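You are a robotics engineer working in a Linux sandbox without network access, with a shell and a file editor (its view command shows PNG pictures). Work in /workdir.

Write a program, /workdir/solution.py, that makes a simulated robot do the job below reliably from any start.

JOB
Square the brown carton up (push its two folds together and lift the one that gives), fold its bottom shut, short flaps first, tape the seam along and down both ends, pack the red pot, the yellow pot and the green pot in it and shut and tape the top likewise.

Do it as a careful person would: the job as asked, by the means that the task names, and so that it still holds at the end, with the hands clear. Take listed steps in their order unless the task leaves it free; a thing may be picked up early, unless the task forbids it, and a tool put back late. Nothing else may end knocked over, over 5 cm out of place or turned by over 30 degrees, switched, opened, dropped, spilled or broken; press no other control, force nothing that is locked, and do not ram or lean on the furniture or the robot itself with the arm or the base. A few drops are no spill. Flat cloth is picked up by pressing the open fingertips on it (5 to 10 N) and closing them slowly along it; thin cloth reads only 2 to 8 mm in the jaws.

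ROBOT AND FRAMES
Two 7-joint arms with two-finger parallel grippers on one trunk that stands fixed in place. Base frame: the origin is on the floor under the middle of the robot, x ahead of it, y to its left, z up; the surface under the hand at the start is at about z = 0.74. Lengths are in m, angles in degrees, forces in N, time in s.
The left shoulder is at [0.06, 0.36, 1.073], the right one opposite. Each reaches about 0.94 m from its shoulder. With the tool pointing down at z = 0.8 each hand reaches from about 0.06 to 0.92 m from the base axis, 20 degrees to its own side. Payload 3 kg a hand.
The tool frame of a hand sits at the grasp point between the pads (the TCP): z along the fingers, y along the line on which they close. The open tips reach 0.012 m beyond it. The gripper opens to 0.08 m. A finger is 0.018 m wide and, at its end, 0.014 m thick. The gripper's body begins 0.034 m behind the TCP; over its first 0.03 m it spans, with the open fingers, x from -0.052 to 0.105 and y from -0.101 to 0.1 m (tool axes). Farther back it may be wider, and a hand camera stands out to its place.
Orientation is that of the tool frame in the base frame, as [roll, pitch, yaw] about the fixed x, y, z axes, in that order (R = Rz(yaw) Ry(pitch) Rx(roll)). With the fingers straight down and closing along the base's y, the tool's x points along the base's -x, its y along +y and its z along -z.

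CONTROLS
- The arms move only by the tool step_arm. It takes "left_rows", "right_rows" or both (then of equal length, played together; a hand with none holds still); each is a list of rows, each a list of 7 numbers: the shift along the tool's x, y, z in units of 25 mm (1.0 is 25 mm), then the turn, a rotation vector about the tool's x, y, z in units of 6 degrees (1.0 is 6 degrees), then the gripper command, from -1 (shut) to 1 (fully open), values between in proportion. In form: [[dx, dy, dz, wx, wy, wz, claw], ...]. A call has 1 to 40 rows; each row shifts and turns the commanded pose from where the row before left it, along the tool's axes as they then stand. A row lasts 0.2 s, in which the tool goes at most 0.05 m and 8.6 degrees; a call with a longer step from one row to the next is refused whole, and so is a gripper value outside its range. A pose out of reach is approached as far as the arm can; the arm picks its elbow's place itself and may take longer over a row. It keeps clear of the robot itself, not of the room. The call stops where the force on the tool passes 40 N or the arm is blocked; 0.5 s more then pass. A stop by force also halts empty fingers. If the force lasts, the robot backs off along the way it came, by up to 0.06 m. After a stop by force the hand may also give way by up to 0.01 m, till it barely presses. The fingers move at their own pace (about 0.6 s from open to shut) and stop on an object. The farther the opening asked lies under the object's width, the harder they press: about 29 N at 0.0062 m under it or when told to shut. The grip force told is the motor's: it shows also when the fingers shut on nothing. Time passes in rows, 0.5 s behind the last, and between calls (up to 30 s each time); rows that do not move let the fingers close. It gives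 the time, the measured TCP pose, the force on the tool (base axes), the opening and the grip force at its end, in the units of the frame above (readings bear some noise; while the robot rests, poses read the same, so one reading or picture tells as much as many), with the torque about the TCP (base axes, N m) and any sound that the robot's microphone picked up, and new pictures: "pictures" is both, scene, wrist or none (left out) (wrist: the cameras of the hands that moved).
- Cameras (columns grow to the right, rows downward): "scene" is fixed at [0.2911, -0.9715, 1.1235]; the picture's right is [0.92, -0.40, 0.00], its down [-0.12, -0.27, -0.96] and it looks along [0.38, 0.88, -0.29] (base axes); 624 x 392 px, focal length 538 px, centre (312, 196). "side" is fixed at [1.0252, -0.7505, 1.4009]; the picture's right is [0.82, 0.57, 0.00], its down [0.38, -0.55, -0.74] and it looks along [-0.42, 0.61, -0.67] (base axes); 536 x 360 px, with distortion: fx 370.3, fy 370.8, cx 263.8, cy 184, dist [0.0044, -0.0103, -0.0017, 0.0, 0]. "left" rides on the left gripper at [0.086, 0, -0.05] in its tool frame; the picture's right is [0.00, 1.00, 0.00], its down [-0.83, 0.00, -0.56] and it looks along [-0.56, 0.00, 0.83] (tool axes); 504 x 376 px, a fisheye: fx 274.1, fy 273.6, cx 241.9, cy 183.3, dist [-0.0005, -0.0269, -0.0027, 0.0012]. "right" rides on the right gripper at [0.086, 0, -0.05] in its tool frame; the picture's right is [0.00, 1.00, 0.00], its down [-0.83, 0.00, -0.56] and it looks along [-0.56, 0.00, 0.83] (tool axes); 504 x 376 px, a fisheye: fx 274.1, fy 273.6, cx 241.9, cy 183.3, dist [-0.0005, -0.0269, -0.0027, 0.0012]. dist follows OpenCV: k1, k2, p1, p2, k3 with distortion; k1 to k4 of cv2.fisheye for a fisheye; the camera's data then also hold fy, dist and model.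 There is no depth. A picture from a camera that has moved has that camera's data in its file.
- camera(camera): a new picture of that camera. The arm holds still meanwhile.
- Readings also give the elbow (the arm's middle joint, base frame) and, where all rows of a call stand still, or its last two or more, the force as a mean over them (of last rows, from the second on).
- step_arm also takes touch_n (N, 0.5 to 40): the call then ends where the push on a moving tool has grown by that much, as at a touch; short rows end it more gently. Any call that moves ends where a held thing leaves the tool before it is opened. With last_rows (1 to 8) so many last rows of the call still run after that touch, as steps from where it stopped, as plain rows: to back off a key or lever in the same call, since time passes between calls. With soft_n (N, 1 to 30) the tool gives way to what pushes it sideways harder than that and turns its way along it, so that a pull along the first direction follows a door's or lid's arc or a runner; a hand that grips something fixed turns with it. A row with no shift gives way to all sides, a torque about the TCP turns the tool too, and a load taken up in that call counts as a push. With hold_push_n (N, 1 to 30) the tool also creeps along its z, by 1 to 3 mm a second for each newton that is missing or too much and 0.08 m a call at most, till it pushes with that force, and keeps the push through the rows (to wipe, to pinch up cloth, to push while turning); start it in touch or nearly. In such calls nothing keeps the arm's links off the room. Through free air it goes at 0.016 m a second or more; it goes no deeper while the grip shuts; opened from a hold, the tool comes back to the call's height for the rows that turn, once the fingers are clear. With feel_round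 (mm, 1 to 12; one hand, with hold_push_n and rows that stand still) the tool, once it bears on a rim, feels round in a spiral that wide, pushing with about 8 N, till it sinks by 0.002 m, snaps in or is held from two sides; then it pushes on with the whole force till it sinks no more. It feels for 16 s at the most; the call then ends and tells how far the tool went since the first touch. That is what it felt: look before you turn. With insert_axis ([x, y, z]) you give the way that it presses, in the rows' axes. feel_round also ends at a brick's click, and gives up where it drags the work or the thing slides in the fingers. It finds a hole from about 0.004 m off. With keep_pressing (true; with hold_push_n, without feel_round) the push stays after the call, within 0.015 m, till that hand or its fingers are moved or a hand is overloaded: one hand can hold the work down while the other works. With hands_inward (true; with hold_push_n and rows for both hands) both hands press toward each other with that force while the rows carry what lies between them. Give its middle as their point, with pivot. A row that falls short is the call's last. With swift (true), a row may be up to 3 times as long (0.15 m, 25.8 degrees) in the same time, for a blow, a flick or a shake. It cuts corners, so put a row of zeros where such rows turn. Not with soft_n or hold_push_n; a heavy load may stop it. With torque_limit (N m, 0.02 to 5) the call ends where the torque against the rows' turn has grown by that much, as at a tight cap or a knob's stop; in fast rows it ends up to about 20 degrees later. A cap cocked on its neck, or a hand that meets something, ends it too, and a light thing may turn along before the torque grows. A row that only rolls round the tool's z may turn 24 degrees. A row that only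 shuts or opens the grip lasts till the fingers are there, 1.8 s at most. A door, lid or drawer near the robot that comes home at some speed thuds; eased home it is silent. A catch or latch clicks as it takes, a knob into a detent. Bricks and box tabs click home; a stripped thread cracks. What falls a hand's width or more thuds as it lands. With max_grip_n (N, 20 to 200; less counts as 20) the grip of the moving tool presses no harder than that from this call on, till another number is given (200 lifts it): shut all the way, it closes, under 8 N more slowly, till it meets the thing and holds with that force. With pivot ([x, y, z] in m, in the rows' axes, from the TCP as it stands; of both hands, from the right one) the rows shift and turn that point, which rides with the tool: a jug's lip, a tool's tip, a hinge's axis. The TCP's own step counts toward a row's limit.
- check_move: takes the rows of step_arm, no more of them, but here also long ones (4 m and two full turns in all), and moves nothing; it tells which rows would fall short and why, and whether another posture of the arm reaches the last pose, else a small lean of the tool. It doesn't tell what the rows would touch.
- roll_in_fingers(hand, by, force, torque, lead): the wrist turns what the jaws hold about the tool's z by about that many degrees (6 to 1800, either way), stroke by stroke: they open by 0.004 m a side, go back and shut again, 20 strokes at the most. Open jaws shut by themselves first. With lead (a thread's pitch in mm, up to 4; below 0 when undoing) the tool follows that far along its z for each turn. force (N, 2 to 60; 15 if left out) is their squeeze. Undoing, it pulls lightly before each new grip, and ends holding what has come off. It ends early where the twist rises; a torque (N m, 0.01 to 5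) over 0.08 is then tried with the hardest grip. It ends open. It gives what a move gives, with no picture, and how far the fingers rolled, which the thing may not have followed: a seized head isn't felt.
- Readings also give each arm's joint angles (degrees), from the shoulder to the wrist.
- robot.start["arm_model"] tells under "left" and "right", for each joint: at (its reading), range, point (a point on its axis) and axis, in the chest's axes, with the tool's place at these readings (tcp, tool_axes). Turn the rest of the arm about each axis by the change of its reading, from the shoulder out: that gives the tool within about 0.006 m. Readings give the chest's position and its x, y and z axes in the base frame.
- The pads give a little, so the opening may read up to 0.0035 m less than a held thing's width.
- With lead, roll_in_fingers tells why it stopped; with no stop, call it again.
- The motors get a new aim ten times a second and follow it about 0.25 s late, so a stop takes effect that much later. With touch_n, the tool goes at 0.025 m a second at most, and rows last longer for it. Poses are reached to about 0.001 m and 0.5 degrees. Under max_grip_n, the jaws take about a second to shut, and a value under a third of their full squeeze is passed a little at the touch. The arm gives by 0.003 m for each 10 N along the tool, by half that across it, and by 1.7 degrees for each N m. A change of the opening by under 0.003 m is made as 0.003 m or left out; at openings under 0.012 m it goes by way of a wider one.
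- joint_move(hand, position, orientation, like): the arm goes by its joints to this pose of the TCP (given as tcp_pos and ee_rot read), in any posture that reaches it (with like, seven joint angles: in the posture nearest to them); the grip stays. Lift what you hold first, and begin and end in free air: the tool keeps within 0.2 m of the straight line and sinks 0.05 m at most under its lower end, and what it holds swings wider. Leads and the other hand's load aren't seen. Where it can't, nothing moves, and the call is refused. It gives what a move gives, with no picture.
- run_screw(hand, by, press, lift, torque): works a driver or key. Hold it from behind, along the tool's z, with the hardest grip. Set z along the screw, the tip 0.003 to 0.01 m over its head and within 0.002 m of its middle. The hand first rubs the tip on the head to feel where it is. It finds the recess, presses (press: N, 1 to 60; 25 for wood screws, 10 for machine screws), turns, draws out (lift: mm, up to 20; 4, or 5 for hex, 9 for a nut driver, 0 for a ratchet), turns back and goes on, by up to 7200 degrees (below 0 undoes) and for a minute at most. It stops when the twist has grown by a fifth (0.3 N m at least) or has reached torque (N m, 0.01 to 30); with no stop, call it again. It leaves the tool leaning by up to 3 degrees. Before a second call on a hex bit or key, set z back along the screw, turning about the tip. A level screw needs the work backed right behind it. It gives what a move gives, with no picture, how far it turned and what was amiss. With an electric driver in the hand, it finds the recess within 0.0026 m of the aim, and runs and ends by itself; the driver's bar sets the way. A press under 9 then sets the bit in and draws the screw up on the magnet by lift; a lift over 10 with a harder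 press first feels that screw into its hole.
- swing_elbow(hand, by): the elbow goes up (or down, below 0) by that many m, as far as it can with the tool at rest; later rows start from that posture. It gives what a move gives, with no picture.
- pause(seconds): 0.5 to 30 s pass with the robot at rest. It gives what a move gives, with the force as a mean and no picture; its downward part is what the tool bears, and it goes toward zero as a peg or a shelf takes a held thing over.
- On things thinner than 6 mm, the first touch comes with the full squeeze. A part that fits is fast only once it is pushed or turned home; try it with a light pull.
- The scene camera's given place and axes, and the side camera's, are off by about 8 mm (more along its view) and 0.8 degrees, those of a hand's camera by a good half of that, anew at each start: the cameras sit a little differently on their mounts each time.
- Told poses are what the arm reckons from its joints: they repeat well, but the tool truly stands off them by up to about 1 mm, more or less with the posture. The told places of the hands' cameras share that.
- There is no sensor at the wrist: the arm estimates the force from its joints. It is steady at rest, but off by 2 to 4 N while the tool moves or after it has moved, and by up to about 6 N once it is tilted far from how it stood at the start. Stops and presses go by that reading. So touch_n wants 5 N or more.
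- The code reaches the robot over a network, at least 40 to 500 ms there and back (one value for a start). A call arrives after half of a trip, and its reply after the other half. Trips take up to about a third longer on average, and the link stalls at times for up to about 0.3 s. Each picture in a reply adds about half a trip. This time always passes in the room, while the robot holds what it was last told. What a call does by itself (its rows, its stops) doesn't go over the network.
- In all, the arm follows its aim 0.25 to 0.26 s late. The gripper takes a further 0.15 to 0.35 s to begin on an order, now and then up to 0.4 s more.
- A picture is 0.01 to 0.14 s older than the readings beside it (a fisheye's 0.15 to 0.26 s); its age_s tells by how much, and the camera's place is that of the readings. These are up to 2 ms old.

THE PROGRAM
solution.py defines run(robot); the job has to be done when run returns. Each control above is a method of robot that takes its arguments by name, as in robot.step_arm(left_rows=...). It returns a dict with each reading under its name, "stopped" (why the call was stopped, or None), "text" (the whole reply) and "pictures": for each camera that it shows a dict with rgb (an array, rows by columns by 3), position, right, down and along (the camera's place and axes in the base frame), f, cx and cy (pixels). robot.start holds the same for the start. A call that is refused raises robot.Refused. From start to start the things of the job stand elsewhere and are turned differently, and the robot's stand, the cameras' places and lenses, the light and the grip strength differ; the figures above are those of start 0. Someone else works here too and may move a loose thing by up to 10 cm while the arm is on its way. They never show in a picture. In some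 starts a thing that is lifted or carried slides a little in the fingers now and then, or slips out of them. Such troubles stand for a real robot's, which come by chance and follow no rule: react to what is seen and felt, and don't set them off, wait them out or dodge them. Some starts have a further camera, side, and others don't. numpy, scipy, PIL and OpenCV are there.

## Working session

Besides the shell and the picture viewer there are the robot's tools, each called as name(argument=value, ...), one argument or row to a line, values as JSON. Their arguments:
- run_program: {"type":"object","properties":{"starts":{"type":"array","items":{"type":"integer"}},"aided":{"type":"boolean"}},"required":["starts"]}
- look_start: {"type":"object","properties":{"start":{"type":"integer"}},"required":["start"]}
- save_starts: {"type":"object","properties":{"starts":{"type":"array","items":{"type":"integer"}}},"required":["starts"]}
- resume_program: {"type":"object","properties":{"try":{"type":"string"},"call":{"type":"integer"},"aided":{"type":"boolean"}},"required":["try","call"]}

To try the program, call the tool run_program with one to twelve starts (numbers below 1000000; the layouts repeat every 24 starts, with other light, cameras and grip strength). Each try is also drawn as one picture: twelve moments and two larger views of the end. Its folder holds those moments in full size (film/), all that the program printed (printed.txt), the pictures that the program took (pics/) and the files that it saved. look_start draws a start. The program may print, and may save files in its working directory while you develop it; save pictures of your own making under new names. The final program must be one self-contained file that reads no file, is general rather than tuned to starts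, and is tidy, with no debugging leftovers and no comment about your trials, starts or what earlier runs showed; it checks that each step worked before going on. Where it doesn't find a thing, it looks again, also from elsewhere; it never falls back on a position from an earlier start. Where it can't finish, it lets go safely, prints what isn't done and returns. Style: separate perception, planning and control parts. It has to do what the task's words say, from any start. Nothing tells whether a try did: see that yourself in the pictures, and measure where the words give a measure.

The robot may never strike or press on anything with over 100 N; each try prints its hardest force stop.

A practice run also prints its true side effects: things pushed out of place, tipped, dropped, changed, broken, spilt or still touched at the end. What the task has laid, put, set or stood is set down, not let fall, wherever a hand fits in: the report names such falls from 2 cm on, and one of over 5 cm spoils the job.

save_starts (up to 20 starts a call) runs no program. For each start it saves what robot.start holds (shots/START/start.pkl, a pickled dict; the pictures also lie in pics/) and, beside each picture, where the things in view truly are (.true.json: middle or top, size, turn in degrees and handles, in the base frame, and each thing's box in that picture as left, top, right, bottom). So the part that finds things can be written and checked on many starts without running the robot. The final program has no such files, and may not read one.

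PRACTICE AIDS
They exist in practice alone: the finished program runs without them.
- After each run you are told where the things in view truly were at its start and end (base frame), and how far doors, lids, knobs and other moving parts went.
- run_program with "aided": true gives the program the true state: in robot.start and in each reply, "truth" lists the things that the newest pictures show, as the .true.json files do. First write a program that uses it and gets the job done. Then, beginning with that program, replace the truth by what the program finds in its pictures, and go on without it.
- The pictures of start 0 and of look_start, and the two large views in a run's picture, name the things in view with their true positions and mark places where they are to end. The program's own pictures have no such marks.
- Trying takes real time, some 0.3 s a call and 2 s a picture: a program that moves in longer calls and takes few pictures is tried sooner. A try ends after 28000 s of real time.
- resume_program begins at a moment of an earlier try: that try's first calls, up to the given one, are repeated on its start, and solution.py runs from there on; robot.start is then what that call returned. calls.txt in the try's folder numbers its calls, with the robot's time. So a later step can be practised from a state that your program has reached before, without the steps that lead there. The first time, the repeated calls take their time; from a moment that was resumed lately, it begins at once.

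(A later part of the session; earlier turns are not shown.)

View /workdir/v/a.png

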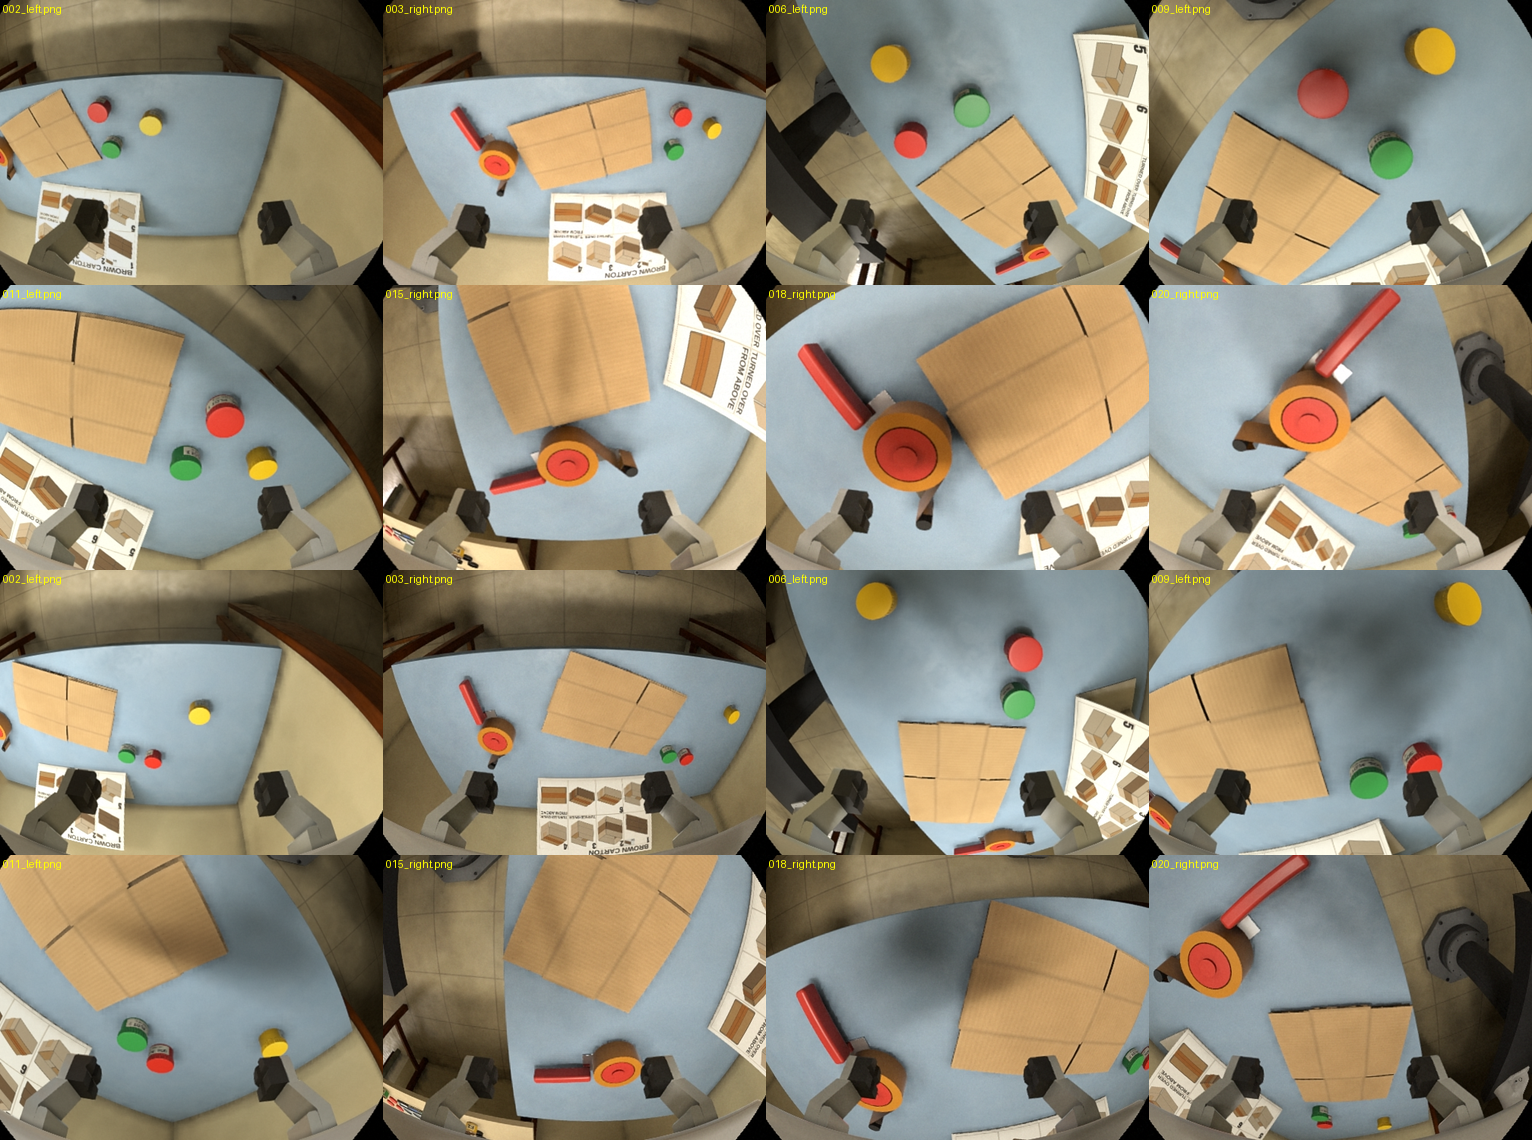

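run_program(
  starts=[12,13,14,15,16,17,18,19,20,21,22,23],
  aided=true,
)

```text
start 12: the program ran to its end; ended at 26 s after 18 calls; force stops 0; side effects: none; picture: runs/047_start12/film.png
truly, at the start (base frame, m): brown carton middle [0.726, -0.133, 0.742], turned -71.0 degrees; red pot middle [0.69, 0.224, 0.76], turned 21.0 degrees; brown carton inside top [0.684, -0.147, 0.818], turned -71.0 degrees; yellow pot middle [0.772, 0.14, 0.76], turned -11.0 degrees; green pot middle [0.724, 0.061, 0.76], turned 5.0 degrees; brown carton front bottom flap middle [0.642, -0.162, 0.742], turned to 0.0 degrees (shut 90.0, open 0.0); brown carton left bottom flap middle [0.635, -0.127, 0.748], turned to 0.0 degrees (shut 90.0, open 0.0); brown carton back bottom flap middle [0.692, -0.303, 0.751], turned to 0.0 degrees (shut 90.0, open 0.0); brown carton left wall middle [0.715, -0.1, 0.748], turned to 2.0 degrees (shut 90.0, open 0.0); brown carton right bottom flap middle [0.707, -0.335, 0.744], turned to -0.0 degrees (shut 90.0, open 0.0); brown carton back wall middle [0.775, -0.274, 0.751], turned to 178.0 degrees (shut 90.0, open 0.0); brown carton right wall middle [0.787, -0.308, 0.744], turned to 2.0 degrees (shut 90.0, open 0.0); brown carton left top flap middle [0.795, -0.072, 0.748], turned to 0.0 degrees (shut 90.0, open 0.0); brown carton front top flap middle [0.81, -0.104, 0.742], turned to 0.0 degrees (shut 90.0, open 0.0); brown carton back top flap middle [0.859, -0.245, 0.751], turned to 0.0 degrees (shut 90.0, open 0.0); red tape gun middle [0.785, -0.494, 0.769], turned 13.0 degrees
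truly, at the end (base frame, m): red pot middle [0.69, 0.224, 0.76], turned 21.0 degrees; brown carton inside top [0.684, -0.147, 0.818], turned -71.0 degrees; yellow pot middle [0.772, 0.14, 0.76], turned -11.0 degrees; green pot middle [0.724, 0.061, 0.76], turned 5.0 degrees
truly, parts that move: brown carton front bottom flap turns from 90 (shut) to 0 (open) degrees: 0 at the start, 0 to 0 on the way, 0 at the end; brown carton left bottom flap turns from 90 (shut) to 0 (open) degrees: 0 at the start, 0 to 0 on the way, 0 at the end; brown carton back bottom flap turns from 90 (shut) to 0 (open) degrees: 0 at the start, 0 to 0 on the way, 0 at the end; brown carton left wall turns from 90 (shut) to 0 (open) degrees: 2 at the start, 2 to 2 on the way, 2 at the end; brown carton right bottom flap turns from 90 (shut) to 0 (open) degrees: -0 at the start, -0 to -0 on the way, -0 at the end; brown carton back wall turns from 90 (shut) to 0 (open) degrees: 178 at the start, 178 to 178 on the way, 178 at the end; brown carton right wall turns from 90 (shut) to 0 (open) degrees: 2 at the start, 2 to 2 on the way, 2 at the end; brown carton left top flap turns from 90 (shut) to 0 (open) degrees: 0 at the start, 0 to 0 on the way, 0 at the end

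start 13: the program crashed; ended at 3 s after 4 calls; force stops 0; side effects: none; picture: runs/047_start13/film.png
truly, at the start (base frame, m): red pot middle [0.549, 0.048, 0.76], turned -158.0 degrees; brown carton inside top [0.694, -0.06, 0.818], turned -115.0 degrees; yellow pot middle [0.747, 0.135, 0.76], turned 179.0 degrees; green pot middle [0.846, 0.142, 0.76], turned 21.0 degrees; brown carton back bottom flap middle [0.59, -0.177, 0.751], turned to 0.0 degrees (shut 90.0, open 0.0); brown carton right bottom flap middle [0.579, -0.21, 0.744], turned to -0.0 degrees (shut 90.0, open 0.0); brown carton back wall middle [0.671, -0.214, 0.751], turned to 178.0 degrees (shut 90.0, open 0.0); brown carton right wall middle [0.656, -0.246, 0.744], turned to 2.0 degrees (shut 90.0, open 0.0); brown carton front bottom flap middle [0.653, -0.041, 0.742], turned to 0.0 degrees (shut 90.0, open 0.0); brown carton left bottom flap middle [0.672, -0.011, 0.748], turned to 0.0 degrees (shut 90.0, open 0.0); brown carton back top flap middle [0.751, -0.252, 0.751], turned to 0.0 degrees (shut 90.0, open 0.0); brown carton right top flap middle [0.733, -0.282, 0.744], turned to -0.0 degrees (shut 90.0, open 0.0); brown carton left wall middle [0.749, -0.047, 0.748], turned to 2.0 degrees (shut 90.0, open 0.0); brown carton front top flap middle [0.814, -0.116, 0.742], turned to 0.0 degrees (shut 90.0, open 0.0); brown carton left top flap middle [0.826, -0.083, 0.748], turned to 0.0 degrees (shut 90.0, open 0.0); red tape gun middle [0.693, -0.438, 0.769], turned 8.0 degrees
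truly, at the end (base frame, m): red pot middle [0.549, 0.048, 0.76], turned -158.0 degrees; brown carton inside top [0.694, -0.06, 0.818], turned -115.0 degrees; yellow pot middle [0.747, 0.135, 0.76], turned 179.0 degrees; green pot middle [0.846, 0.142, 0.76], turned 21.0 degrees
truly, parts that move: brown carton back bottom flap turns from 90 (shut) to 0 (open) degrees: 0 at the start, 0 to 0 on the way, 0 at the end; brown carton right bottom flap turns from 90 (shut) to 0 (open) degrees: -0 at the start, -0 to -0 on the way, -0 at the end; brown carton back wall turns from 90 (shut) to 0 (open) degrees: 178 at the start, 178 to 178 on the way, 178 at the end; brown carton right wall turns from 90 (shut) to 0 (open) degrees: 2 at the start, 2 to 2 on the way, 2 at the end; brown carton front bottom flap turns from 90 (shut) to 0 (open) degrees: 0 at the start, 0 to 0 on the way, 0 at the end; brown carton left bottom flap turns from 90 (shut) to 0 (open) degrees: 0 at the start, 0 to 0 on the way, 0 at the end; brown carton back top flap turns from 90 (shut) to 0 (open) degrees: 0 at the start, 0 to 0 on the way, 0 at the end; brown carton right top flap turns from 90 (shut) to 0 (open) degrees: -0 at the start, -0 to -0 on the way, -0 at the end
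Traceback (most recent call last):
  File "solution.py", line 250, in run
    c = b.truth['brown carton']; C = V(*c['centre']); a = rot(Z, c['yaw']) @ X
        ~~~~~~~^^^^^^^^^^^^^^^^
KeyError: 'brown carton'

start 14: the program ran to its end; ended at 24 s after 18 calls; force stops 0; side effects: none; picture: runs/047_start14/film.png
truly, at the start (base frame, m): brown carton middle [0.669, -0.077, 0.742], turned -87.0 degrees; red pot middle [0.574, 0.103, 0.76], turned -87.0 degrees; brown carton inside top [0.625, -0.079, 0.818], turned -87.0 degrees; yellow pot middle [0.799, 0.314, 0.76], turned 32.0 degrees; green pot middle [0.725, 0.151, 0.76], turned -157.0 degrees; brown carton back bottom flap middle [0.588, -0.231, 0.751], turned to 0.0 degrees (shut 90.0, open 0.0); brown carton right bottom flap middle [0.593, -0.266, 0.744], turned to -0.0 degrees (shut 90.0, open 0.0); brown carton front bottom flap middle [0.581, -0.081, 0.742], turned to 0.0 degrees (shut 90.0, open 0.0); brown carton left bottom flap middle [0.583, -0.046, 0.748], turned to 0.0 degrees (shut 90.0, open 0.0); brown carton back wall middle [0.676, -0.227, 0.751], turned to 178.0 degrees (shut 90.0, open 0.0); brown carton right wall middle [0.678, -0.262, 0.744], turned to 2.0 degrees (shut 90.0, open 0.0); brown carton left wall middle [0.668, -0.042, 0.748], turned to 2.0 degrees (shut 90.0, open 0.0); brown carton back top flap middle [0.765, -0.223, 0.751], turned to 0.0 degrees (shut 90.0, open 0.0); brown carton right top flap middle [0.763, -0.258, 0.744], turned to -0.0 degrees (shut 90.0, open 0.0); brown carton front top flap middle [0.758, -0.073, 0.742], turned to 0.0 degrees (shut 90.0, open 0.0); brown carton left top flap middle [0.753, -0.038, 0.748],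 turned to 0.0 degrees (shut 90.0, open 0.0)
truly, at the end (base frame, m): red pot middle [0.574, 0.103, 0.76], turned -87.0 degrees; brown carton inside top [0.625, -0.079, 0.818], turned -87.0 degrees; yellow pot middle [0.799, 0.314, 0.76], turned 32.0 degrees; green pot middle [0.725, 0.151, 0.76], turned -157.0 degrees
truly, parts that move: brown carton back bottom flap turns from 90 (shut) to 0 (open) degrees: 0 at the start, 0 to 0 on the way, 0 at the end; brown carton right bottom flap turns from 90 (shut) to 0 (open) degrees: -0 at the start, -0 to -0 on the way, -0 at the end; brown carton front bottom flap turns from 90 (shut) to 0 (open) degrees: 0 at the start, 0 to 0 on the way, 0 at the end; brown carton left bottom flap turns from 90 (shut) to 0 (open) degrees: 0 at the start, 0 to 0 on the way, 0 at the end; brown carton back wall turns from 90 (shut) to 0 (open) degrees: 178 at the start, 178 to 178 on the way, 178 at the end; brown carton right wall turns from 90 (shut) to 0 (open) degrees: 2 at the start, 2 to 2 on the way, 2 at the end; brown carton left wall turns from 90 (shut) to 0 (open) degrees: 2 at the start, 2 to 2 on the way, 2 at the end; brown carton back top flap turns from 90 (shut) to 0 (open) degrees: 0 at the start, 0 to 0 on the way, 0 at the end

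start 15: the program ran to its end; ended at 29 s after 18 calls; force stops 0; side effects: none; picture: runs/047_start15/film.png
truly, at the start (base frame, m): brown carton middle [0.678, -0.224, 0.742], turned -94.0 degrees; red pot middle [0.579, 0.12, 0.76], turned 61.0 degrees; brown carton inside top [0.634, -0.221, 0.818], turned -94.0 degrees; yellow pot middle [0.673, -0.028, 0.76], turned 68.0 degrees; green pot middle [0.666, 0.137, 0.76], turned 19.0 degrees; brown carton back bottom flap middle [0.578, -0.367, 0.751], turned to 0.0 degrees (shut 90.0, open 0.0); brown carton right bottom flap middle [0.579, -0.402, 0.744], turned to -0.0 degrees (shut 90.0, open 0.0); brown carton back wall middle [0.667, -0.373, 0.751], turned to 178.0 degrees (shut 90.0, open 0.0); brown carton front bottom flap middle [0.59, -0.217, 0.742], turned to 0.0 degrees (shut 90.0, open 0.0); brown carton right wall middle [0.664, -0.409, 0.744], turned to 2.0 degrees (shut 90.0, open 0.0); brown carton left bottom flap middle [0.596, -0.182, 0.748], turned to 0.0 degrees (shut 90.0, open 0.0); brown carton left wall middle [0.681, -0.189, 0.748], turned to 2.0 degrees (shut 90.0, open 0.0); brown carton back top flap middle [0.755, -0.38, 0.751], turned to 0.0 degrees (shut 90.0, open 0.0); brown carton right top flap middle [0.749, -0.415, 0.744], turned to -0.0 degrees (shut 90.0, open 0.0); brown carton front top flap middle [0.767, -0.231, 0.742], turned to 0.0 degrees (shut 90.0, open 0.0); brown carton left top flap middle [0.766, -0.196, 0.748], turned to 0.0 degrees (shut 90.0, open 0.0)
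truly, at the end (base frame, m): red pot middle [0.579, 0.12, 0.76], turned 61.0 degrees; brown carton inside top [0.634, -0.221, 0.818], turned -94.0 degrees; yellow pot middle [0.673, -0.028, 0.76], turned 68.0 degrees; green pot middle [0.666, 0.137, 0.76], turned 19.0 degrees; brown carton back bottom flap middle [0.578, -0.367, 0.751], turned to 0.0 degrees (shut 90.0, open 0.0); brown carton right bottom flap middle [0.579, -0.402, 0.744], turned to -0.0 degrees (shut 90.0, open 0.0)
truly, parts that move: brown carton back bottom flap turns from 90 (shut) to 0 (open) degrees: 0 at the start, 0 to 0 on the way, 0 at the end; brown carton right bottom flap turns from 90 (shut) to 0 (open) degrees: -0 at the start, -0 to -0 on the way, -0 at the end; brown carton back wall turns from 90 (shut) to 0 (open) degrees: 178 at the start, 178 to 178 on the way, 178 at the end; brown carton front bottom flap turns from 90 (shut) to 0 (open) degrees: 0 at the start, 0 to 0 on the way, 0 at the end; brown carton right wall turns from 90 (shut) to 0 (open) degrees: 2 at the start, 2 to 2 on the way, 2 at the end; brown carton left bottom flap turns from 90 (shut) to 0 (open) degrees: 0 at the start, 0 to 0 on the way, 0 at the end; brown carton left wall turns from 90 (shut) to 0 (open) degrees: 2 at the start, 2 to 2 on the way, 2 at the end; brown carton back top flap turns from 90 (shut) to 0 (open) degrees: 0 at the start, 0 to 0 on the way, 0 at the end

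start 16: the program ran to its end; ended at 29 s after 18 calls; force stops 0; side effects: none; picture: runs/047_start16/film.png
truly, at the start (base frame, m): brown carton middle [0.623, -0.221, 0.742], turned -85.0 degrees; red pot middle [0.622, -0.002, 0.76], turned 8.0 degrees; brown carton inside top [0.579, -0.225, 0.818], turned -85.0 degrees; yellow pot middle [0.816, -0.126, 0.76], turned 76.0 degrees; green pot middle [0.858, -0.017, 0.76], turned -109.0 degrees; brown carton back bottom flap middle [0.548, -0.378, 0.751], turned to 0.0 degrees (shut 90.0, open 0.0); brown carton right bottom flap middle [0.555, -0.413, 0.744], turned to -0.0 degrees (shut 90.0, open 0.0); brown carton back wall middle [0.636, -0.37, 0.751], turned to 178.0 degrees (shut 90.0, open 0.0); brown carton right wall middle [0.639, -0.406, 0.744], turned to 2.0 degrees (shut 90.0, open 0.0); brown carton front bottom flap middle [0.535, -0.229, 0.742], turned to 0.0 degrees (shut 90.0, open 0.0); brown carton left bottom flap middle [0.535, -0.193, 0.748], turned to 0.0 degrees (shut 90.0, open 0.0); brown carton back top flap middle [0.725, -0.363, 0.751], turned to 0.0 degrees (shut 90.0, open 0.0); brown carton right top flap middle [0.724, -0.398, 0.744], turned to -0.0 degrees (shut 90.0, open 0.0); brown carton left wall middle [0.62, -0.186, 0.748], turned to 2.0 degrees (shut 90.0, open 0.0); brown carton front top flap middle [0.712, -0.213, 0.742], turned to 0.0 degrees (shut 90.0, open 0.0); brown carton left top flap middle [0.705, -0.179, 0.748], turned to 0.0 degrees (shut 90.0, open 0.0)
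truly, at the end (base frame, m): red pot middle [0.622, -0.002, 0.76], turned 8.0 degrees; brown carton inside top [0.579, -0.225, 0.818], turned -85.0 degrees; yellow pot middle [0.816, -0.126, 0.76], turned 76.0 degrees; green pot middle [0.858, -0.017, 0.76], turned -109.0 degrees; brown carton back bottom flap middle [0.548, -0.378, 0.751], turned to 0.0 degrees (shut 90.0, open 0.0); brown carton right bottom flap middle [0.555, -0.413, 0.744], turned to -0.0 degrees (shut 90.0, open 0.0)
truly, parts that move: brown carton back bottom flap turns from 90 (shut) to 0 (open) degrees: 0 at the start, 0 to 0 on the way, 0 at the end; brown carton right bottom flap turns from 90 (shut) to 0 (open) degrees: -0 at the start, -0 to -0 on the way, -0 at the end; brown carton back wall turns from 90 (shut) to 0 (open) degrees: 178 at the start, 178 to 178 on the way, 178 at the end; brown carton right wall turns from 90 (shut) to 0 (open) degrees: 2 at the start, 2 to 2 on the way, 2 at the end; brown carton front bottom flap turns from 90 (shut) to 0 (open) degrees: 0 at the start, 0 to 0 on the way, 0 at the end; brown carton left bottom flap turns from 90 (shut) to 0 (open) degrees: 0 at the start, 0 to 0 on the way, 0 at the end; brown carton back top flap turns from 90 (shut) to 0 (open) degrees: 0 at the start, 0 to 0 on the way, 0 at the end; brown carton right top flap turns from 90 (shut) to 0 (open) degrees: -0 at the start, -0 to -0 on the way, -0 at the end

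start 17: the program ran to its end; ended at 26 s after 18 calls; force stops 0; side effects: none; picture: runs/047_start17/film.png
truly, at the start (base frame, m): brown carton middle [0.671, -0.167, 0.742], turned -92.0 degrees; red pot middle [0.55, 0.119, 0.76], turned -1.0 degrees; brown carton inside top [0.626, -0.165, 0.818], turned -92.0 degrees; yellow pot middle [0.502, -0.014, 0.76], turned 105.0 degrees; green pot middle [0.699, 0.071, 0.76], turned -85.0 degrees; brown carton back bottom flap middle [0.576, -0.313, 0.751], turned to 0.0 degrees (shut 90.0, open 0.0); brown carton right bottom flap middle [0.578, -0.348, 0.744], turned to -0.0 degrees (shut 90.0, open 0.0); brown carton back wall middle [0.665, -0.316, 0.751], turned to 178.0 degrees (shut 90.0, open 0.0); brown carton right wall middle [0.663, -0.352, 0.744], turned to 2.0 degrees (shut 90.0, open 0.0); brown carton front bottom flap middle [0.582, -0.163, 0.742], turned to 0.0 degrees (shut 90.0, open 0.0); brown carton left bottom flap middle [0.588, -0.128, 0.748], turned to 0.0 degrees (shut 90.0, open 0.0); brown carton left wall middle [0.672, -0.132, 0.748], turned to 2.0 degrees (shut 90.0, open 0.0); brown carton back top flap middle [0.754, -0.32, 0.751], turned to 0.0 degrees (shut 90.0, open 0.0); brown carton right top flap middle [0.748, -0.355, 0.744], turned to -0.0 degrees (shut 90.0, open 0.0); brown carton front top flap middle [0.76, -0.17, 0.742], turned to 0.0 degrees (shut 90.0, open 0.0); red tape gun middle [0.668, -0.556, 0.769], turned -3.0 degrees
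truly, at the end (base frame, m): red pot middle [0.55, 0.119, 0.76], turned -1.0 degrees; brown carton inside top [0.626, -0.165, 0.818], turned -92.0 degrees; yellow pot middle [0.502, -0.014, 0.76], turned 105.0 degrees; green pot middle [0.699, 0.071, 0.76], turned -85.0 degrees; brown carton back bottom flap middle [0.576, -0.313, 0.751], turned to 0.0 degrees (shut 90.0, open 0.0); brown carton right bottom flap middle [0.578, -0.348, 0.744], turned to -0.0 degrees (shut 90.0, open 0.0)
truly, parts that move: brown carton back bottom flap turns from 90 (shut) to 0 (open) degrees: 0 at the start, 0 to 0 on the way, 0 at the end; brown carton right bottom flap turns from 90 (shut) to 0 (open) degrees: -0 at the start, -0 to -0 on the way, -0 at the end; brown carton back wall turns from 90 (shut) to 0 (open) degrees: 178 at the start, 178 to 178 on the way, 178 at the end; brown carton right wall turns from 90 (shut) to 0 (open) degrees: 2 at the start, 2 to 2 on the way, 2 at the end; brown carton front bottom flap turns from 90 (shut) to 0 (open) degrees: 0 at the start, 0 to 0 on the way, 0 at the end; brown carton left bottom flap turns from 90 (shut) to 0 (open) degrees: 0 at the start, 0 to 0 on the way, 0 at the end; brown carton left wall turns from 90 (shut) to 0 (open) degrees: 2 at the start, 2 to 2 on the way, 2 at the end; brown carton back top flap turns from 90 (shut) to 0 (open) degrees: 0 at the start, 0 to 0 on the way, 0 at the end

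start 18: the program ran to its end; ended at 25 s after 18 calls; force stops 0; side effects: none; picture: runs/047_start18/film.png
truly, at the start (base frame, m): brown carton middle [0.709, -0.12, 0.742], turned -89.0 degrees; red pot middle [0.534, -0.024, 0.76], turned -10.0 degrees; brown carton inside top [0.665, -0.121, 0.818], turned -89.0 degrees; yellow pot middle [0.58, 0.102, 0.76], turned 163.0 degrees; green pot middle [0.693, 0.049, 0.76], turned -110.0 degrees; brown carton back bottom flap middle [0.623, -0.272, 0.751], turned to 0.0 degrees (shut 90.0, open 0.0); brown carton front bottom flap middle [0.62, -0.122, 0.742], turned to 0.0 degrees (shut 90.0, open 0.0); brown carton right bottom flap middle [0.628, -0.307, 0.744], turned to -0.0 degrees (shut 90.0, open 0.0); brown carton left bottom flap middle [0.624, -0.087, 0.748], turned to 0.0 degrees (shut 90.0, open 0.0); brown carton back wall middle [0.712, -0.27, 0.751], turned to 178.0 degrees (shut 90.0, open 0.0); brown carton right wall middle [0.713, -0.305, 0.744], turned to 2.0 degrees (shut 90.0, open 0.0); brown carton left wall middle [0.709, -0.085, 0.748], turned to 2.0 degrees (shut 90.0, open 0.0); brown carton back top flap middle [0.801, -0.268, 0.751], turned to 0.0 degrees (shut 90.0, open 0.0); brown carton right top flap middle [0.798, -0.303, 0.744], turned to -0.0 degrees (shut 90.0, open 0.0); brown carton front top flap middle [0.798, -0.118, 0.742], turned to 0.0 degrees (shut 90.0, open 0.0); brown carton left top flap middle [0.793, -0.083, 0.748], turned to 0.0 degrees (shut 90.0, open 0.0)
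truly, at the end (base frame, m): brown carton middle [0.709, -0.12, 0.742], turned -89.0 degrees; red pot middle [0.534, -0.024, 0.76], turned -10.0 degrees; brown carton inside top [0.665, -0.121, 0.818], turned -89.0 degrees; yellow pot middle [0.58, 0.102, 0.76], turned 163.0 degrees; green pot middle [0.693, 0.049, 0.76], turned -110.0 degrees
truly, parts that move: brown carton back bottom flap turns from 90 (shut) to 0 (open) degrees: 0 at the start, 0 to 0 on the way, 0 at the end; brown carton front bottom flap turns from 90 (shut) to 0 (open) degrees: 0 at the start, 0 to 0 on the way, 0 at the end; brown carton right bottom flap turns from 90 (shut) to 0 (open) degrees: -0 at the start, -0 to -0 on the way, -0 at the end; brown carton left bottom flap turns from 90 (shut) to 0 (open) degrees: 0 at the start, 0 to 0 on the way, 0 at the end; brown carton back wall turns from 90 (shut) to 0 (open) degrees: 178 at the start, 178 to 178 on the way, 178 at the end; brown carton right wall turns from 90 (shut) to 0 (open) degrees: 2 at the start, 2 to 2 on the way, 2 at the end; brown carton left wall turns from 90 (shut) to 0 (open) degrees: 2 at the start, 2 to 2 on the way, 2 at the end; brown carton back top flap turns from 90 (shut) to 0 (open) degrees: 0 at the start, 0 to 0 on the way, 0 at the end

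start 19: the program ran to its end; ended at 25 s after 18 calls; force stops 0; side effects: none; picture: runs/047_start19/film.png
truly, at the start (base frame, m): brown carton middle [0.761, -0.149, 0.742], turned -86.0 degrees; red pot middle [0.63, 0.024, 0.76], turned 41.0 degrees; brown carton inside top [0.716, -0.152, 0.818], turned -86.0 degrees; yellow pot middle [0.8, 0.103, 0.76], turned -142.0 degrees; green pot middle [0.728, 0.207, 0.76], turned -45.0 degrees; brown carton back bottom flap middle [0.682, -0.305, 0.751], turned to 0.0 degrees (shut 90.0, open 0.0); brown carton right bottom flap middle [0.688, -0.339, 0.744], turned to -0.0 degrees (shut 90.0, open 0.0); brown carton front bottom flap middle [0.672, -0.155, 0.742], turned to 0.0 degrees (shut 90.0, open 0.0); brown carton back wall middle [0.77, -0.299, 0.751], turned to 178.0 degrees (shut 90.0, open 0.0); brown carton right wall middle [0.773, -0.334, 0.744], turned to 2.0 degrees (shut 90.0, open 0.0); brown carton left bottom flap middle [0.674, -0.12, 0.748], turned to 0.0 degrees (shut 90.0, open 0.0); brown carton left wall middle [0.758, -0.114, 0.748], turned to 2.0 degrees (shut 90.0, open 0.0); red tape gun middle [0.785, -0.481, 0.769], turned 17.0 degrees; brown carton back top flap middle [0.859, -0.293, 0.751], turned to 0.0 degrees (shut 90.0, open 0.0); brown carton front top flap middle [0.849, -0.143, 0.742], turned to 0.0 degrees (shut 90.0, open 0.0); brown carton left top flap middle [0.843, -0.109, 0.748], turned to 0.0 degrees (shut 90.0, open 0.0)
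truly, at the end (base frame, m): brown carton middle [0.761, -0.149, 0.742], turned -86.0 degrees; red pot middle [0.63, 0.024, 0.76], turned 41.0 degrees; brown carton inside top [0.716, -0.152, 0.818], turned -86.0 degrees; yellow pot middle [0.8, 0.103, 0.76], turned -142.0 degrees; green pot middle [0.728, 0.207, 0.76], turned -45.0 degrees
truly, parts that move: brown carton back bottom flap turns from 90 (shut) to 0 (open) degrees: 0 at the start, 0 to 0 on the way, 0 at the end; brown carton right bottom flap turns from 90 (shut) to 0 (open) degrees: -0 at the start, -0 to -0 on the way, -0 at the end; brown carton front bottom flap turns from 90 (shut) to 0 (open) degrees: 0 at the start, 0 to 0 on the way, 0 at the end; brown carton back wall turns from 90 (shut) to 0 (open) degrees: 178 at the start, 178 to 178 on the way, 178 at the end; brown carton right wall turns from 90 (shut) to 0 (open) degrees: 2 at the start, 2 to 2 on the way, 2 at the end; brown carton left bottom flap turns from 90 (shut) to 0 (open) degrees: 0 at the start, 0 to 0 on the way, 0 at the end; brown carton left wall turns from 90 (shut) to 0 (open) degrees: 2 at the start, 2 to 2 on the way, 2 at the end; brown carton back top flap turns from 90 (shut) to 0 (open) degrees: 0 at the start, 0 to 0 on the way, 0 at the end

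start 20: the program ran to its end; ended at 24 s after 18 calls; force stops 0; side effects: none; picture: runs/047_start20/film.png
truly, at the start (base frame, m): brown carton middle [0.575, -0.123, 0.742], turned -95.0 degrees; red pot middle [0.797, 0.059, 0.76], turned -40.0 degrees; brown carton inside top [0.53, -0.119, 0.818], turned -95.0 degrees; yellow pot middle [0.685, 0.084, 0.76], turned 62.0 degrees; green pot middle [0.716, 0.255, 0.76], turned 83.0 degrees; brown carton back top flap middle [0.651, -0.279, 0.751], turned to 0.0 degrees (shut 90.0, open 0.0); brown carton back wall middle [0.563, -0.272, 0.751], turned to 178.0 degrees (shut 90.0, open 0.0); brown carton back bottom flap middle [0.474, -0.265, 0.751], turned to 0.0 degrees (shut 90.0, open 0.0); red tape gun middle [0.692, -0.467, 0.769], turned 13.0 degrees; brown carton front top flap middle [0.663, -0.13, 0.742], turned to 0.0 degrees (shut 90.0, open 0.0); brown carton left top flap middle [0.662, -0.095, 0.748], turned to 0.0 degrees (shut 90.0, open 0.0); brown carton left wall middle [0.577, -0.088, 0.748], turned to 2.0 degrees (shut 90.0, open 0.0); brown carton front bottom flap middle [0.486, -0.116, 0.742], turned to 0.0 degrees (shut 90.0, open 0.0); brown carton left bottom flap middle [0.493, -0.081, 0.748], turned to 0.0 degrees (shut 90.0, open 0.0); leaflet middle [0.998, -0.198, 0.873], turned -83.0 degrees
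truly, at the end (base frame, m): brown carton middle [0.575, -0.123, 0.742], turned -95.0 degrees; red pot middle [0.797, 0.059, 0.76], turned -40.0 degrees; brown carton inside top [0.53, -0.119, 0.818], turned -95.0 degrees; yellow pot middle [0.685, 0.084, 0.76], turned 62.0 degrees; green pot middle [0.716, 0.255, 0.76], turned 83.0 degrees; brown carton back bottom flap middle [0.474, -0.265, 0.751], turned to 0.0 degrees (shut 90.0, open 0.0); brown carton back wall middle [0.563, -0.272, 0.751], turned to 178.0 degrees (shut 90.0, open 0.0)
truly, parts that move: brown carton back top flap turns from 90 (shut) to 0 (open) degrees: 0 at the start, 0 to 0 on the way, 0 at the end; brown carton back wall turns from 90 (shut) to 0 (open) degrees: 178 at the start, 178 to 178 on the way, 178 at the end; brown carton back bottom flap turns from 90 (shut) to 0 (open) degrees: 0 at the start, 0 to 0 on the way, 0 at the end; brown carton front top flap turns from 90 (shut) to 0 (open) degrees: 0 at the start, 0 to 0 on the way, 0 at the end; brown carton left top flap turns from 90 (shut) to 0 (open) degrees: 0 at the start, 0 to 0 on the way, 0 at the end; brown carton left wall turns from 90 (shut) to 0 (open) degrees: 2 at the start, 2 to 2 on the way, 2 at the end; brown carton front bottom flap turns from 90 (shut) to 0 (open) degrees: 0 at the start, 0 to 0 on the way, 0 at the end; brown carton left bottom flap turns from 90 (shut) to 0 (open) degrees: 0 at the start, 0 to 0 on the way, 0 at the end

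start 21: the program ran to its end; ended at 29 s after 18 calls; force stops 0; side effects: none; picture: runs/047_start21/film.png
truly, at the start (base frame, m): brown carton middle [0.669, -0.215, 0.742], turned -115.0 degrees; red pot middle [0.812, 0.178, 0.76], turned 33.0 degrees; brown carton inside top [0.629, -0.196, 0.818], turned -115.0 degrees; yellow pot middle [0.673, 0.201, 0.76], turned -6.0 degrees; green pot middle [0.765, 0.04, 0.76], turned 2.0 degrees; brown carton front bottom flap middle [0.589, -0.177, 0.742], turned to 0.0 degrees (shut 90.0, open 0.0); brown carton left bottom flap middle [0.608, -0.147, 0.748], turned to 0.0 degrees (shut 90.0, open 0.0); brown carton back bottom flap middle [0.525, -0.312, 0.751], turned to 0.0 degrees (shut 90.0, open 0.0); brown carton left wall middle [0.684, -0.183, 0.748], turned to 2.0 degrees (shut 90.0, open 0.0); brown carton back wall middle [0.605, -0.35, 0.751], turned to 178.0 degrees (shut 90.0, open 0.0); brown carton right bottom flap middle [0.513, -0.345, 0.744], turned to -0.0 degrees (shut 90.0, open 0.0); brown carton right wall middle [0.59, -0.382, 0.744], turned to 2.0 degrees (shut 90.0, open 0.0); brown carton left top flap middle [0.761, -0.22, 0.748], turned to 0.0 degrees (shut 90.0, open 0.0); brown carton front top flap middle [0.749, -0.253, 0.742], turned to 0.0 degrees (shut 90.0, open 0.0); brown carton back top flap middle [0.685, -0.388, 0.751], turned to 0.0 degrees (shut 90.0, open 0.0); brown carton right top flap middle [0.666, -0.418, 0.744], turned to -0.0 degrees (shut 90.0, open 0.0)
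truly, at the end (base frame, m): red pot middle [0.812, 0.178, 0.76], turned 33.0 degrees; brown carton inside top [0.629, -0.196, 0.818], turned -115.0 degrees; yellow pot middle [0.673, 0.201, 0.76], turned -6.0 degrees; green pot middle [0.765, 0.04, 0.76], turned 2.0 degrees; brown carton right bottom flap middle [0.513, -0.345, 0.744], turned to -0.0 degrees (shut 90.0, open 0.0); brown carton back bottom flap middle [0.525, -0.312, 0.751], turned to 0.0 degrees (shut 90.0, open 0.0); brown carton right wall middle [0.59, -0.382, 0.744], turned to 2.0 degrees (shut 90.0, open 0.0)
truly, parts that move: brown carton front bottom flap turns from 90 (shut) to 0 (open) degrees: 0 at the start, 0 to 0 on the way, 0 at the end; brown carton left bottom flap turns from 90 (shut) to 0 (open) degrees: 0 at the start, 0 to 0 on the way, 0 at the end; brown carton back bottom flap turns from 90 (shut) to 0 (open) degrees: 0 at the start, 0 to 0 on the way, 0 at the end; brown carton left wall turns from 90 (shut) to 0 (open) degrees: 2 at the start, 2 to 2 on the way, 2 at the end; brown carton back wall turns from 90 (shut) to 0 (open) degrees: 178 at the start, 178 to 178 on the way, 178 at the end; brown carton right bottom flap turns from 90 (shut) to 0 (open) degrees: -0 at the start, -0 to -0 on the way, -0 at the end; brown carton right wall turns from 90 (shut) to 0 (open) degrees: 2 at the start, 2 to 2 on the way, 2 at the end; brown carton left top flap turns from 90 (shut) to 0 (open) degrees: 0 at the start, 0 to 0 on the way, 0 at the end

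start 22: the program crashed; ended at 3 s after 4 calls; force stops 0; side effects: none; picture: runs/047_start22/film.png
truly, at the start (base frame, m): red pot middle [0.629, 0.099, 0.76], turned 138.0 degrees; brown carton inside top [0.619, -0.1, 0.818], turned -107.0 degrees; yellow pot middle [0.727, 0.096, 0.76], turned 30.0 degrees; green pot middle [0.594, 0.21, 0.76], turned -144.0 degrees; brown carton back wall middle [0.617, -0.256, 0.751], turned to 178.0 degrees (shut 90.0, open 0.0); brown carton back bottom flap middle [0.533, -0.23, 0.751], turned to 0.0 degrees (shut 90.0, open 0.0); brown carton right wall middle [0.607, -0.29, 0.744], turned to 2.0 degrees (shut 90.0, open 0.0); brown carton right bottom flap middle [0.526, -0.264, 0.744], turned to -0.0 degrees (shut 90.0, open 0.0); brown carton back top flap middle [0.702, -0.282, 0.751], turned to 0.0 degrees (shut 90.0, open 0.0); brown carton right top flap middle [0.688, -0.315, 0.744], turned to -0.0 degrees (shut 90.0, open 0.0); brown carton front bottom flap middle [0.577, -0.087, 0.742], turned to 0.0 degrees (shut 90.0, open 0.0); brown carton left wall middle [0.672, -0.079, 0.748], turned to 2.0 degrees (shut 90.0, open 0.0); brown carton left bottom flap middle [0.591, -0.054, 0.748], turned to 0.0 degrees (shut 90.0, open 0.0); brown carton front top flap middle [0.747, -0.139, 0.742], turned to 0.0 degrees (shut 90.0, open 0.0); brown carton left top flap middle [0.753, -0.104, 0.748], turned to 0.0 degrees (shut 90.0, open 0.0); red tape gun middle [0.694, -0.53, 0.769], turned 6.0 degrees
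truly, at the end (base frame, m): red pot middle [0.629, 0.099, 0.76], turned 138.0 degrees; brown carton inside top [0.619, -0.1, 0.818], turned -107.0 degrees; yellow pot middle [0.727, 0.096, 0.76], turned 30.0 degrees; green pot middle [0.594, 0.21, 0.76], turned -144.0 degrees; brown carton right bottom flap middle [0.526, -0.264, 0.744], turned to -0.0 degrees (shut 90.0, open 0.0); brown carton back bottom flap middle [0.533, -0.23, 0.751], turned to 0.0 degrees (shut 90.0, open 0.0)
truly, parts that move: brown carton back wall turns from 90 (shut) to 0 (open) degrees: 178 at the start, 178 to 178 on the way, 178 at the end; brown carton back bottom flap turns from 90 (shut) to 0 (open) degrees: 0 at the start, 0 to 0 on the way, 0 at the end; brown carton right wall turns from 90 (shut) to 0 (open) degrees: 2 at the start, 2 to 2 on the way, 2 at the end; brown carton right bottom flap turns from 90 (shut) to 0 (open) degrees: -0 at the start, -0 to -0 on the way, -0 at the end; brown carton back top flap turns from 90 (shut) to 0 (open) degrees: 0 at the start, 0 to 0 on the way, 0 at the end; brown carton right top flap turns from 90 (shut) to 0 (open) degrees: -0 at the start, -0 to -0 on the way, -0 at the end; brown carton front bottom flap turns from 90 (shut) to 0 (open) degrees: 0 at the start, 0 to 0 on the way, 0 at the end; brown carton left wall turns from 90 (shut) to 0 (open) degrees: 2 at the start, 2 to 2 on the way, 2 at the end
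Traceback (most recent call last):
  File "solution.py", line 250, in run
    c = b.truth['brown carton']; C = V(*c['centre']); a = rot(Z, c['yaw']) @ X
        ~~~~~~~^^^^^^^^^^^^^^^^
KeyError: 'brown carton'

start 23: the program ran to its end; ended at 27 s after 18 calls; force stops 0; side effects: none; picture: runs/047_start23/film.png
truly, at the start (base frame, m): brown carton middle [0.664, -0.168, 0.742], turned -115.0 degrees; red pot middle [0.663, 0.096, 0.76], turned 27.0 degrees; brown carton inside top [0.624, -0.15, 0.818], turned -115.0 degrees; yellow pot middle [0.528, 0.113, 0.76], turned 0.0 degrees; green pot middle [0.705, 0.008, 0.76], turned -13.0 degrees; brown carton back bottom flap middle [0.52, -0.267, 0.751], turned to 0.0 degrees (shut 90.0, open 0.0); brown carton right bottom flap middle [0.509, -0.3, 0.744], turned to -0.0 degrees (shut 90.0, open 0.0); brown carton back wall middle [0.601, -0.304, 0.751], turned to 178.0 degrees (shut 90.0, open 0.0); brown carton right wall middle [0.586, -0.336, 0.744], turned to 2.0 degrees (shut 90.0, open 0.0); brown carton right top flap middle [0.663, -0.372, 0.744], turned to -0.0 degrees (shut 90.0, open 0.0); brown carton back top flap middle [0.681, -0.342, 0.751], turned to 0.0 degrees (shut 90.0, open 0.0); brown carton front bottom flap middle [0.584, -0.131, 0.742], turned to 0.0 degrees (shut 90.0, open 0.0); brown carton left bottom flap middle [0.602, -0.101, 0.748], turned to 0.0 degrees (shut 90.0, open 0.0); brown carton left wall middle [0.679, -0.137, 0.748], turned to 2.0 degrees (shut 90.0, open 0.0); brown carton front top flap middle [0.745, -0.206, 0.742], turned to 0.0 degrees (shut 90.0, open 0.0); brown carton left top flap middle [0.756, -0.173, 0.748], turned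 to 0.0 degrees (shut 90.0, open 0.0)
truly, at the end (base frame, m): red pot middle [0.663, 0.096, 0.76], turned 27.0 degrees; brown carton inside top [0.624, -0.15, 0.818], turned -115.0 degrees; yellow pot middle [0.528, 0.113, 0.76], turned 0.0 degrees; green pot middle [0.705, 0.008, 0.76], turned -13.0 degrees; brown carton right bottom flap middle [0.509, -0.3, 0.744], turned to -0.0 degrees (shut 90.0, open 0.0); brown carton back bottom flap middle [0.52, -0.267, 0.751], turned to 0.0 degrees (shut 90.0, open 0.0)
truly, parts that move: brown carton back bottom flap turns from 90 (shut) to 0 (open) degrees: 0 at the start, 0 to 0 on the way, 0 at the end; brown carton right bottom flap turns from 90 (shut) to 0 (open) degrees: -0 at the start, -0 to -0 on the way, -0 at the end; brown carton back wall turns from 90 (shut) to 0 (open) degrees: 178 at the start, 178 to 178 on the way, 178 at the end; brown carton right wall turns from 90 (shut) to 0 (open) degrees: 2 at the start, 2 to 2 on the way, 2 at the end; brown carton right top flap turns from 90 (shut) to 0 (open) degrees: -0 at the start, -0 to -0 on the way, -0 at the end; brown carton back top flap turns from 90 (shut) to 0 (open) degrees: 0 at the start, 0 to 0 on the way, 0 at the end; brown carton front bottom flap turns from 90 (shut) to 0 (open) degrees: 0 at the start, 0 to 0 on the way, 0 at the end; brown carton left bottom flap turns from 90 (shut) to 0 (open) degrees: 0 at the start, 0 to 0 on the way, 0 at the end
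```

```bash
cd /workdir; for s in $(seq 12 23); do cp runs/047_start$s/survey.pkl data/survey$s.pkl; done; ls data | wc -l
```

```text
22cp: cannot stat 'runs/047_start13/survey.pkl': No such file or directory
cp: cannot stat 'runs/047_start22/survey.pkl': No such file or directory
```

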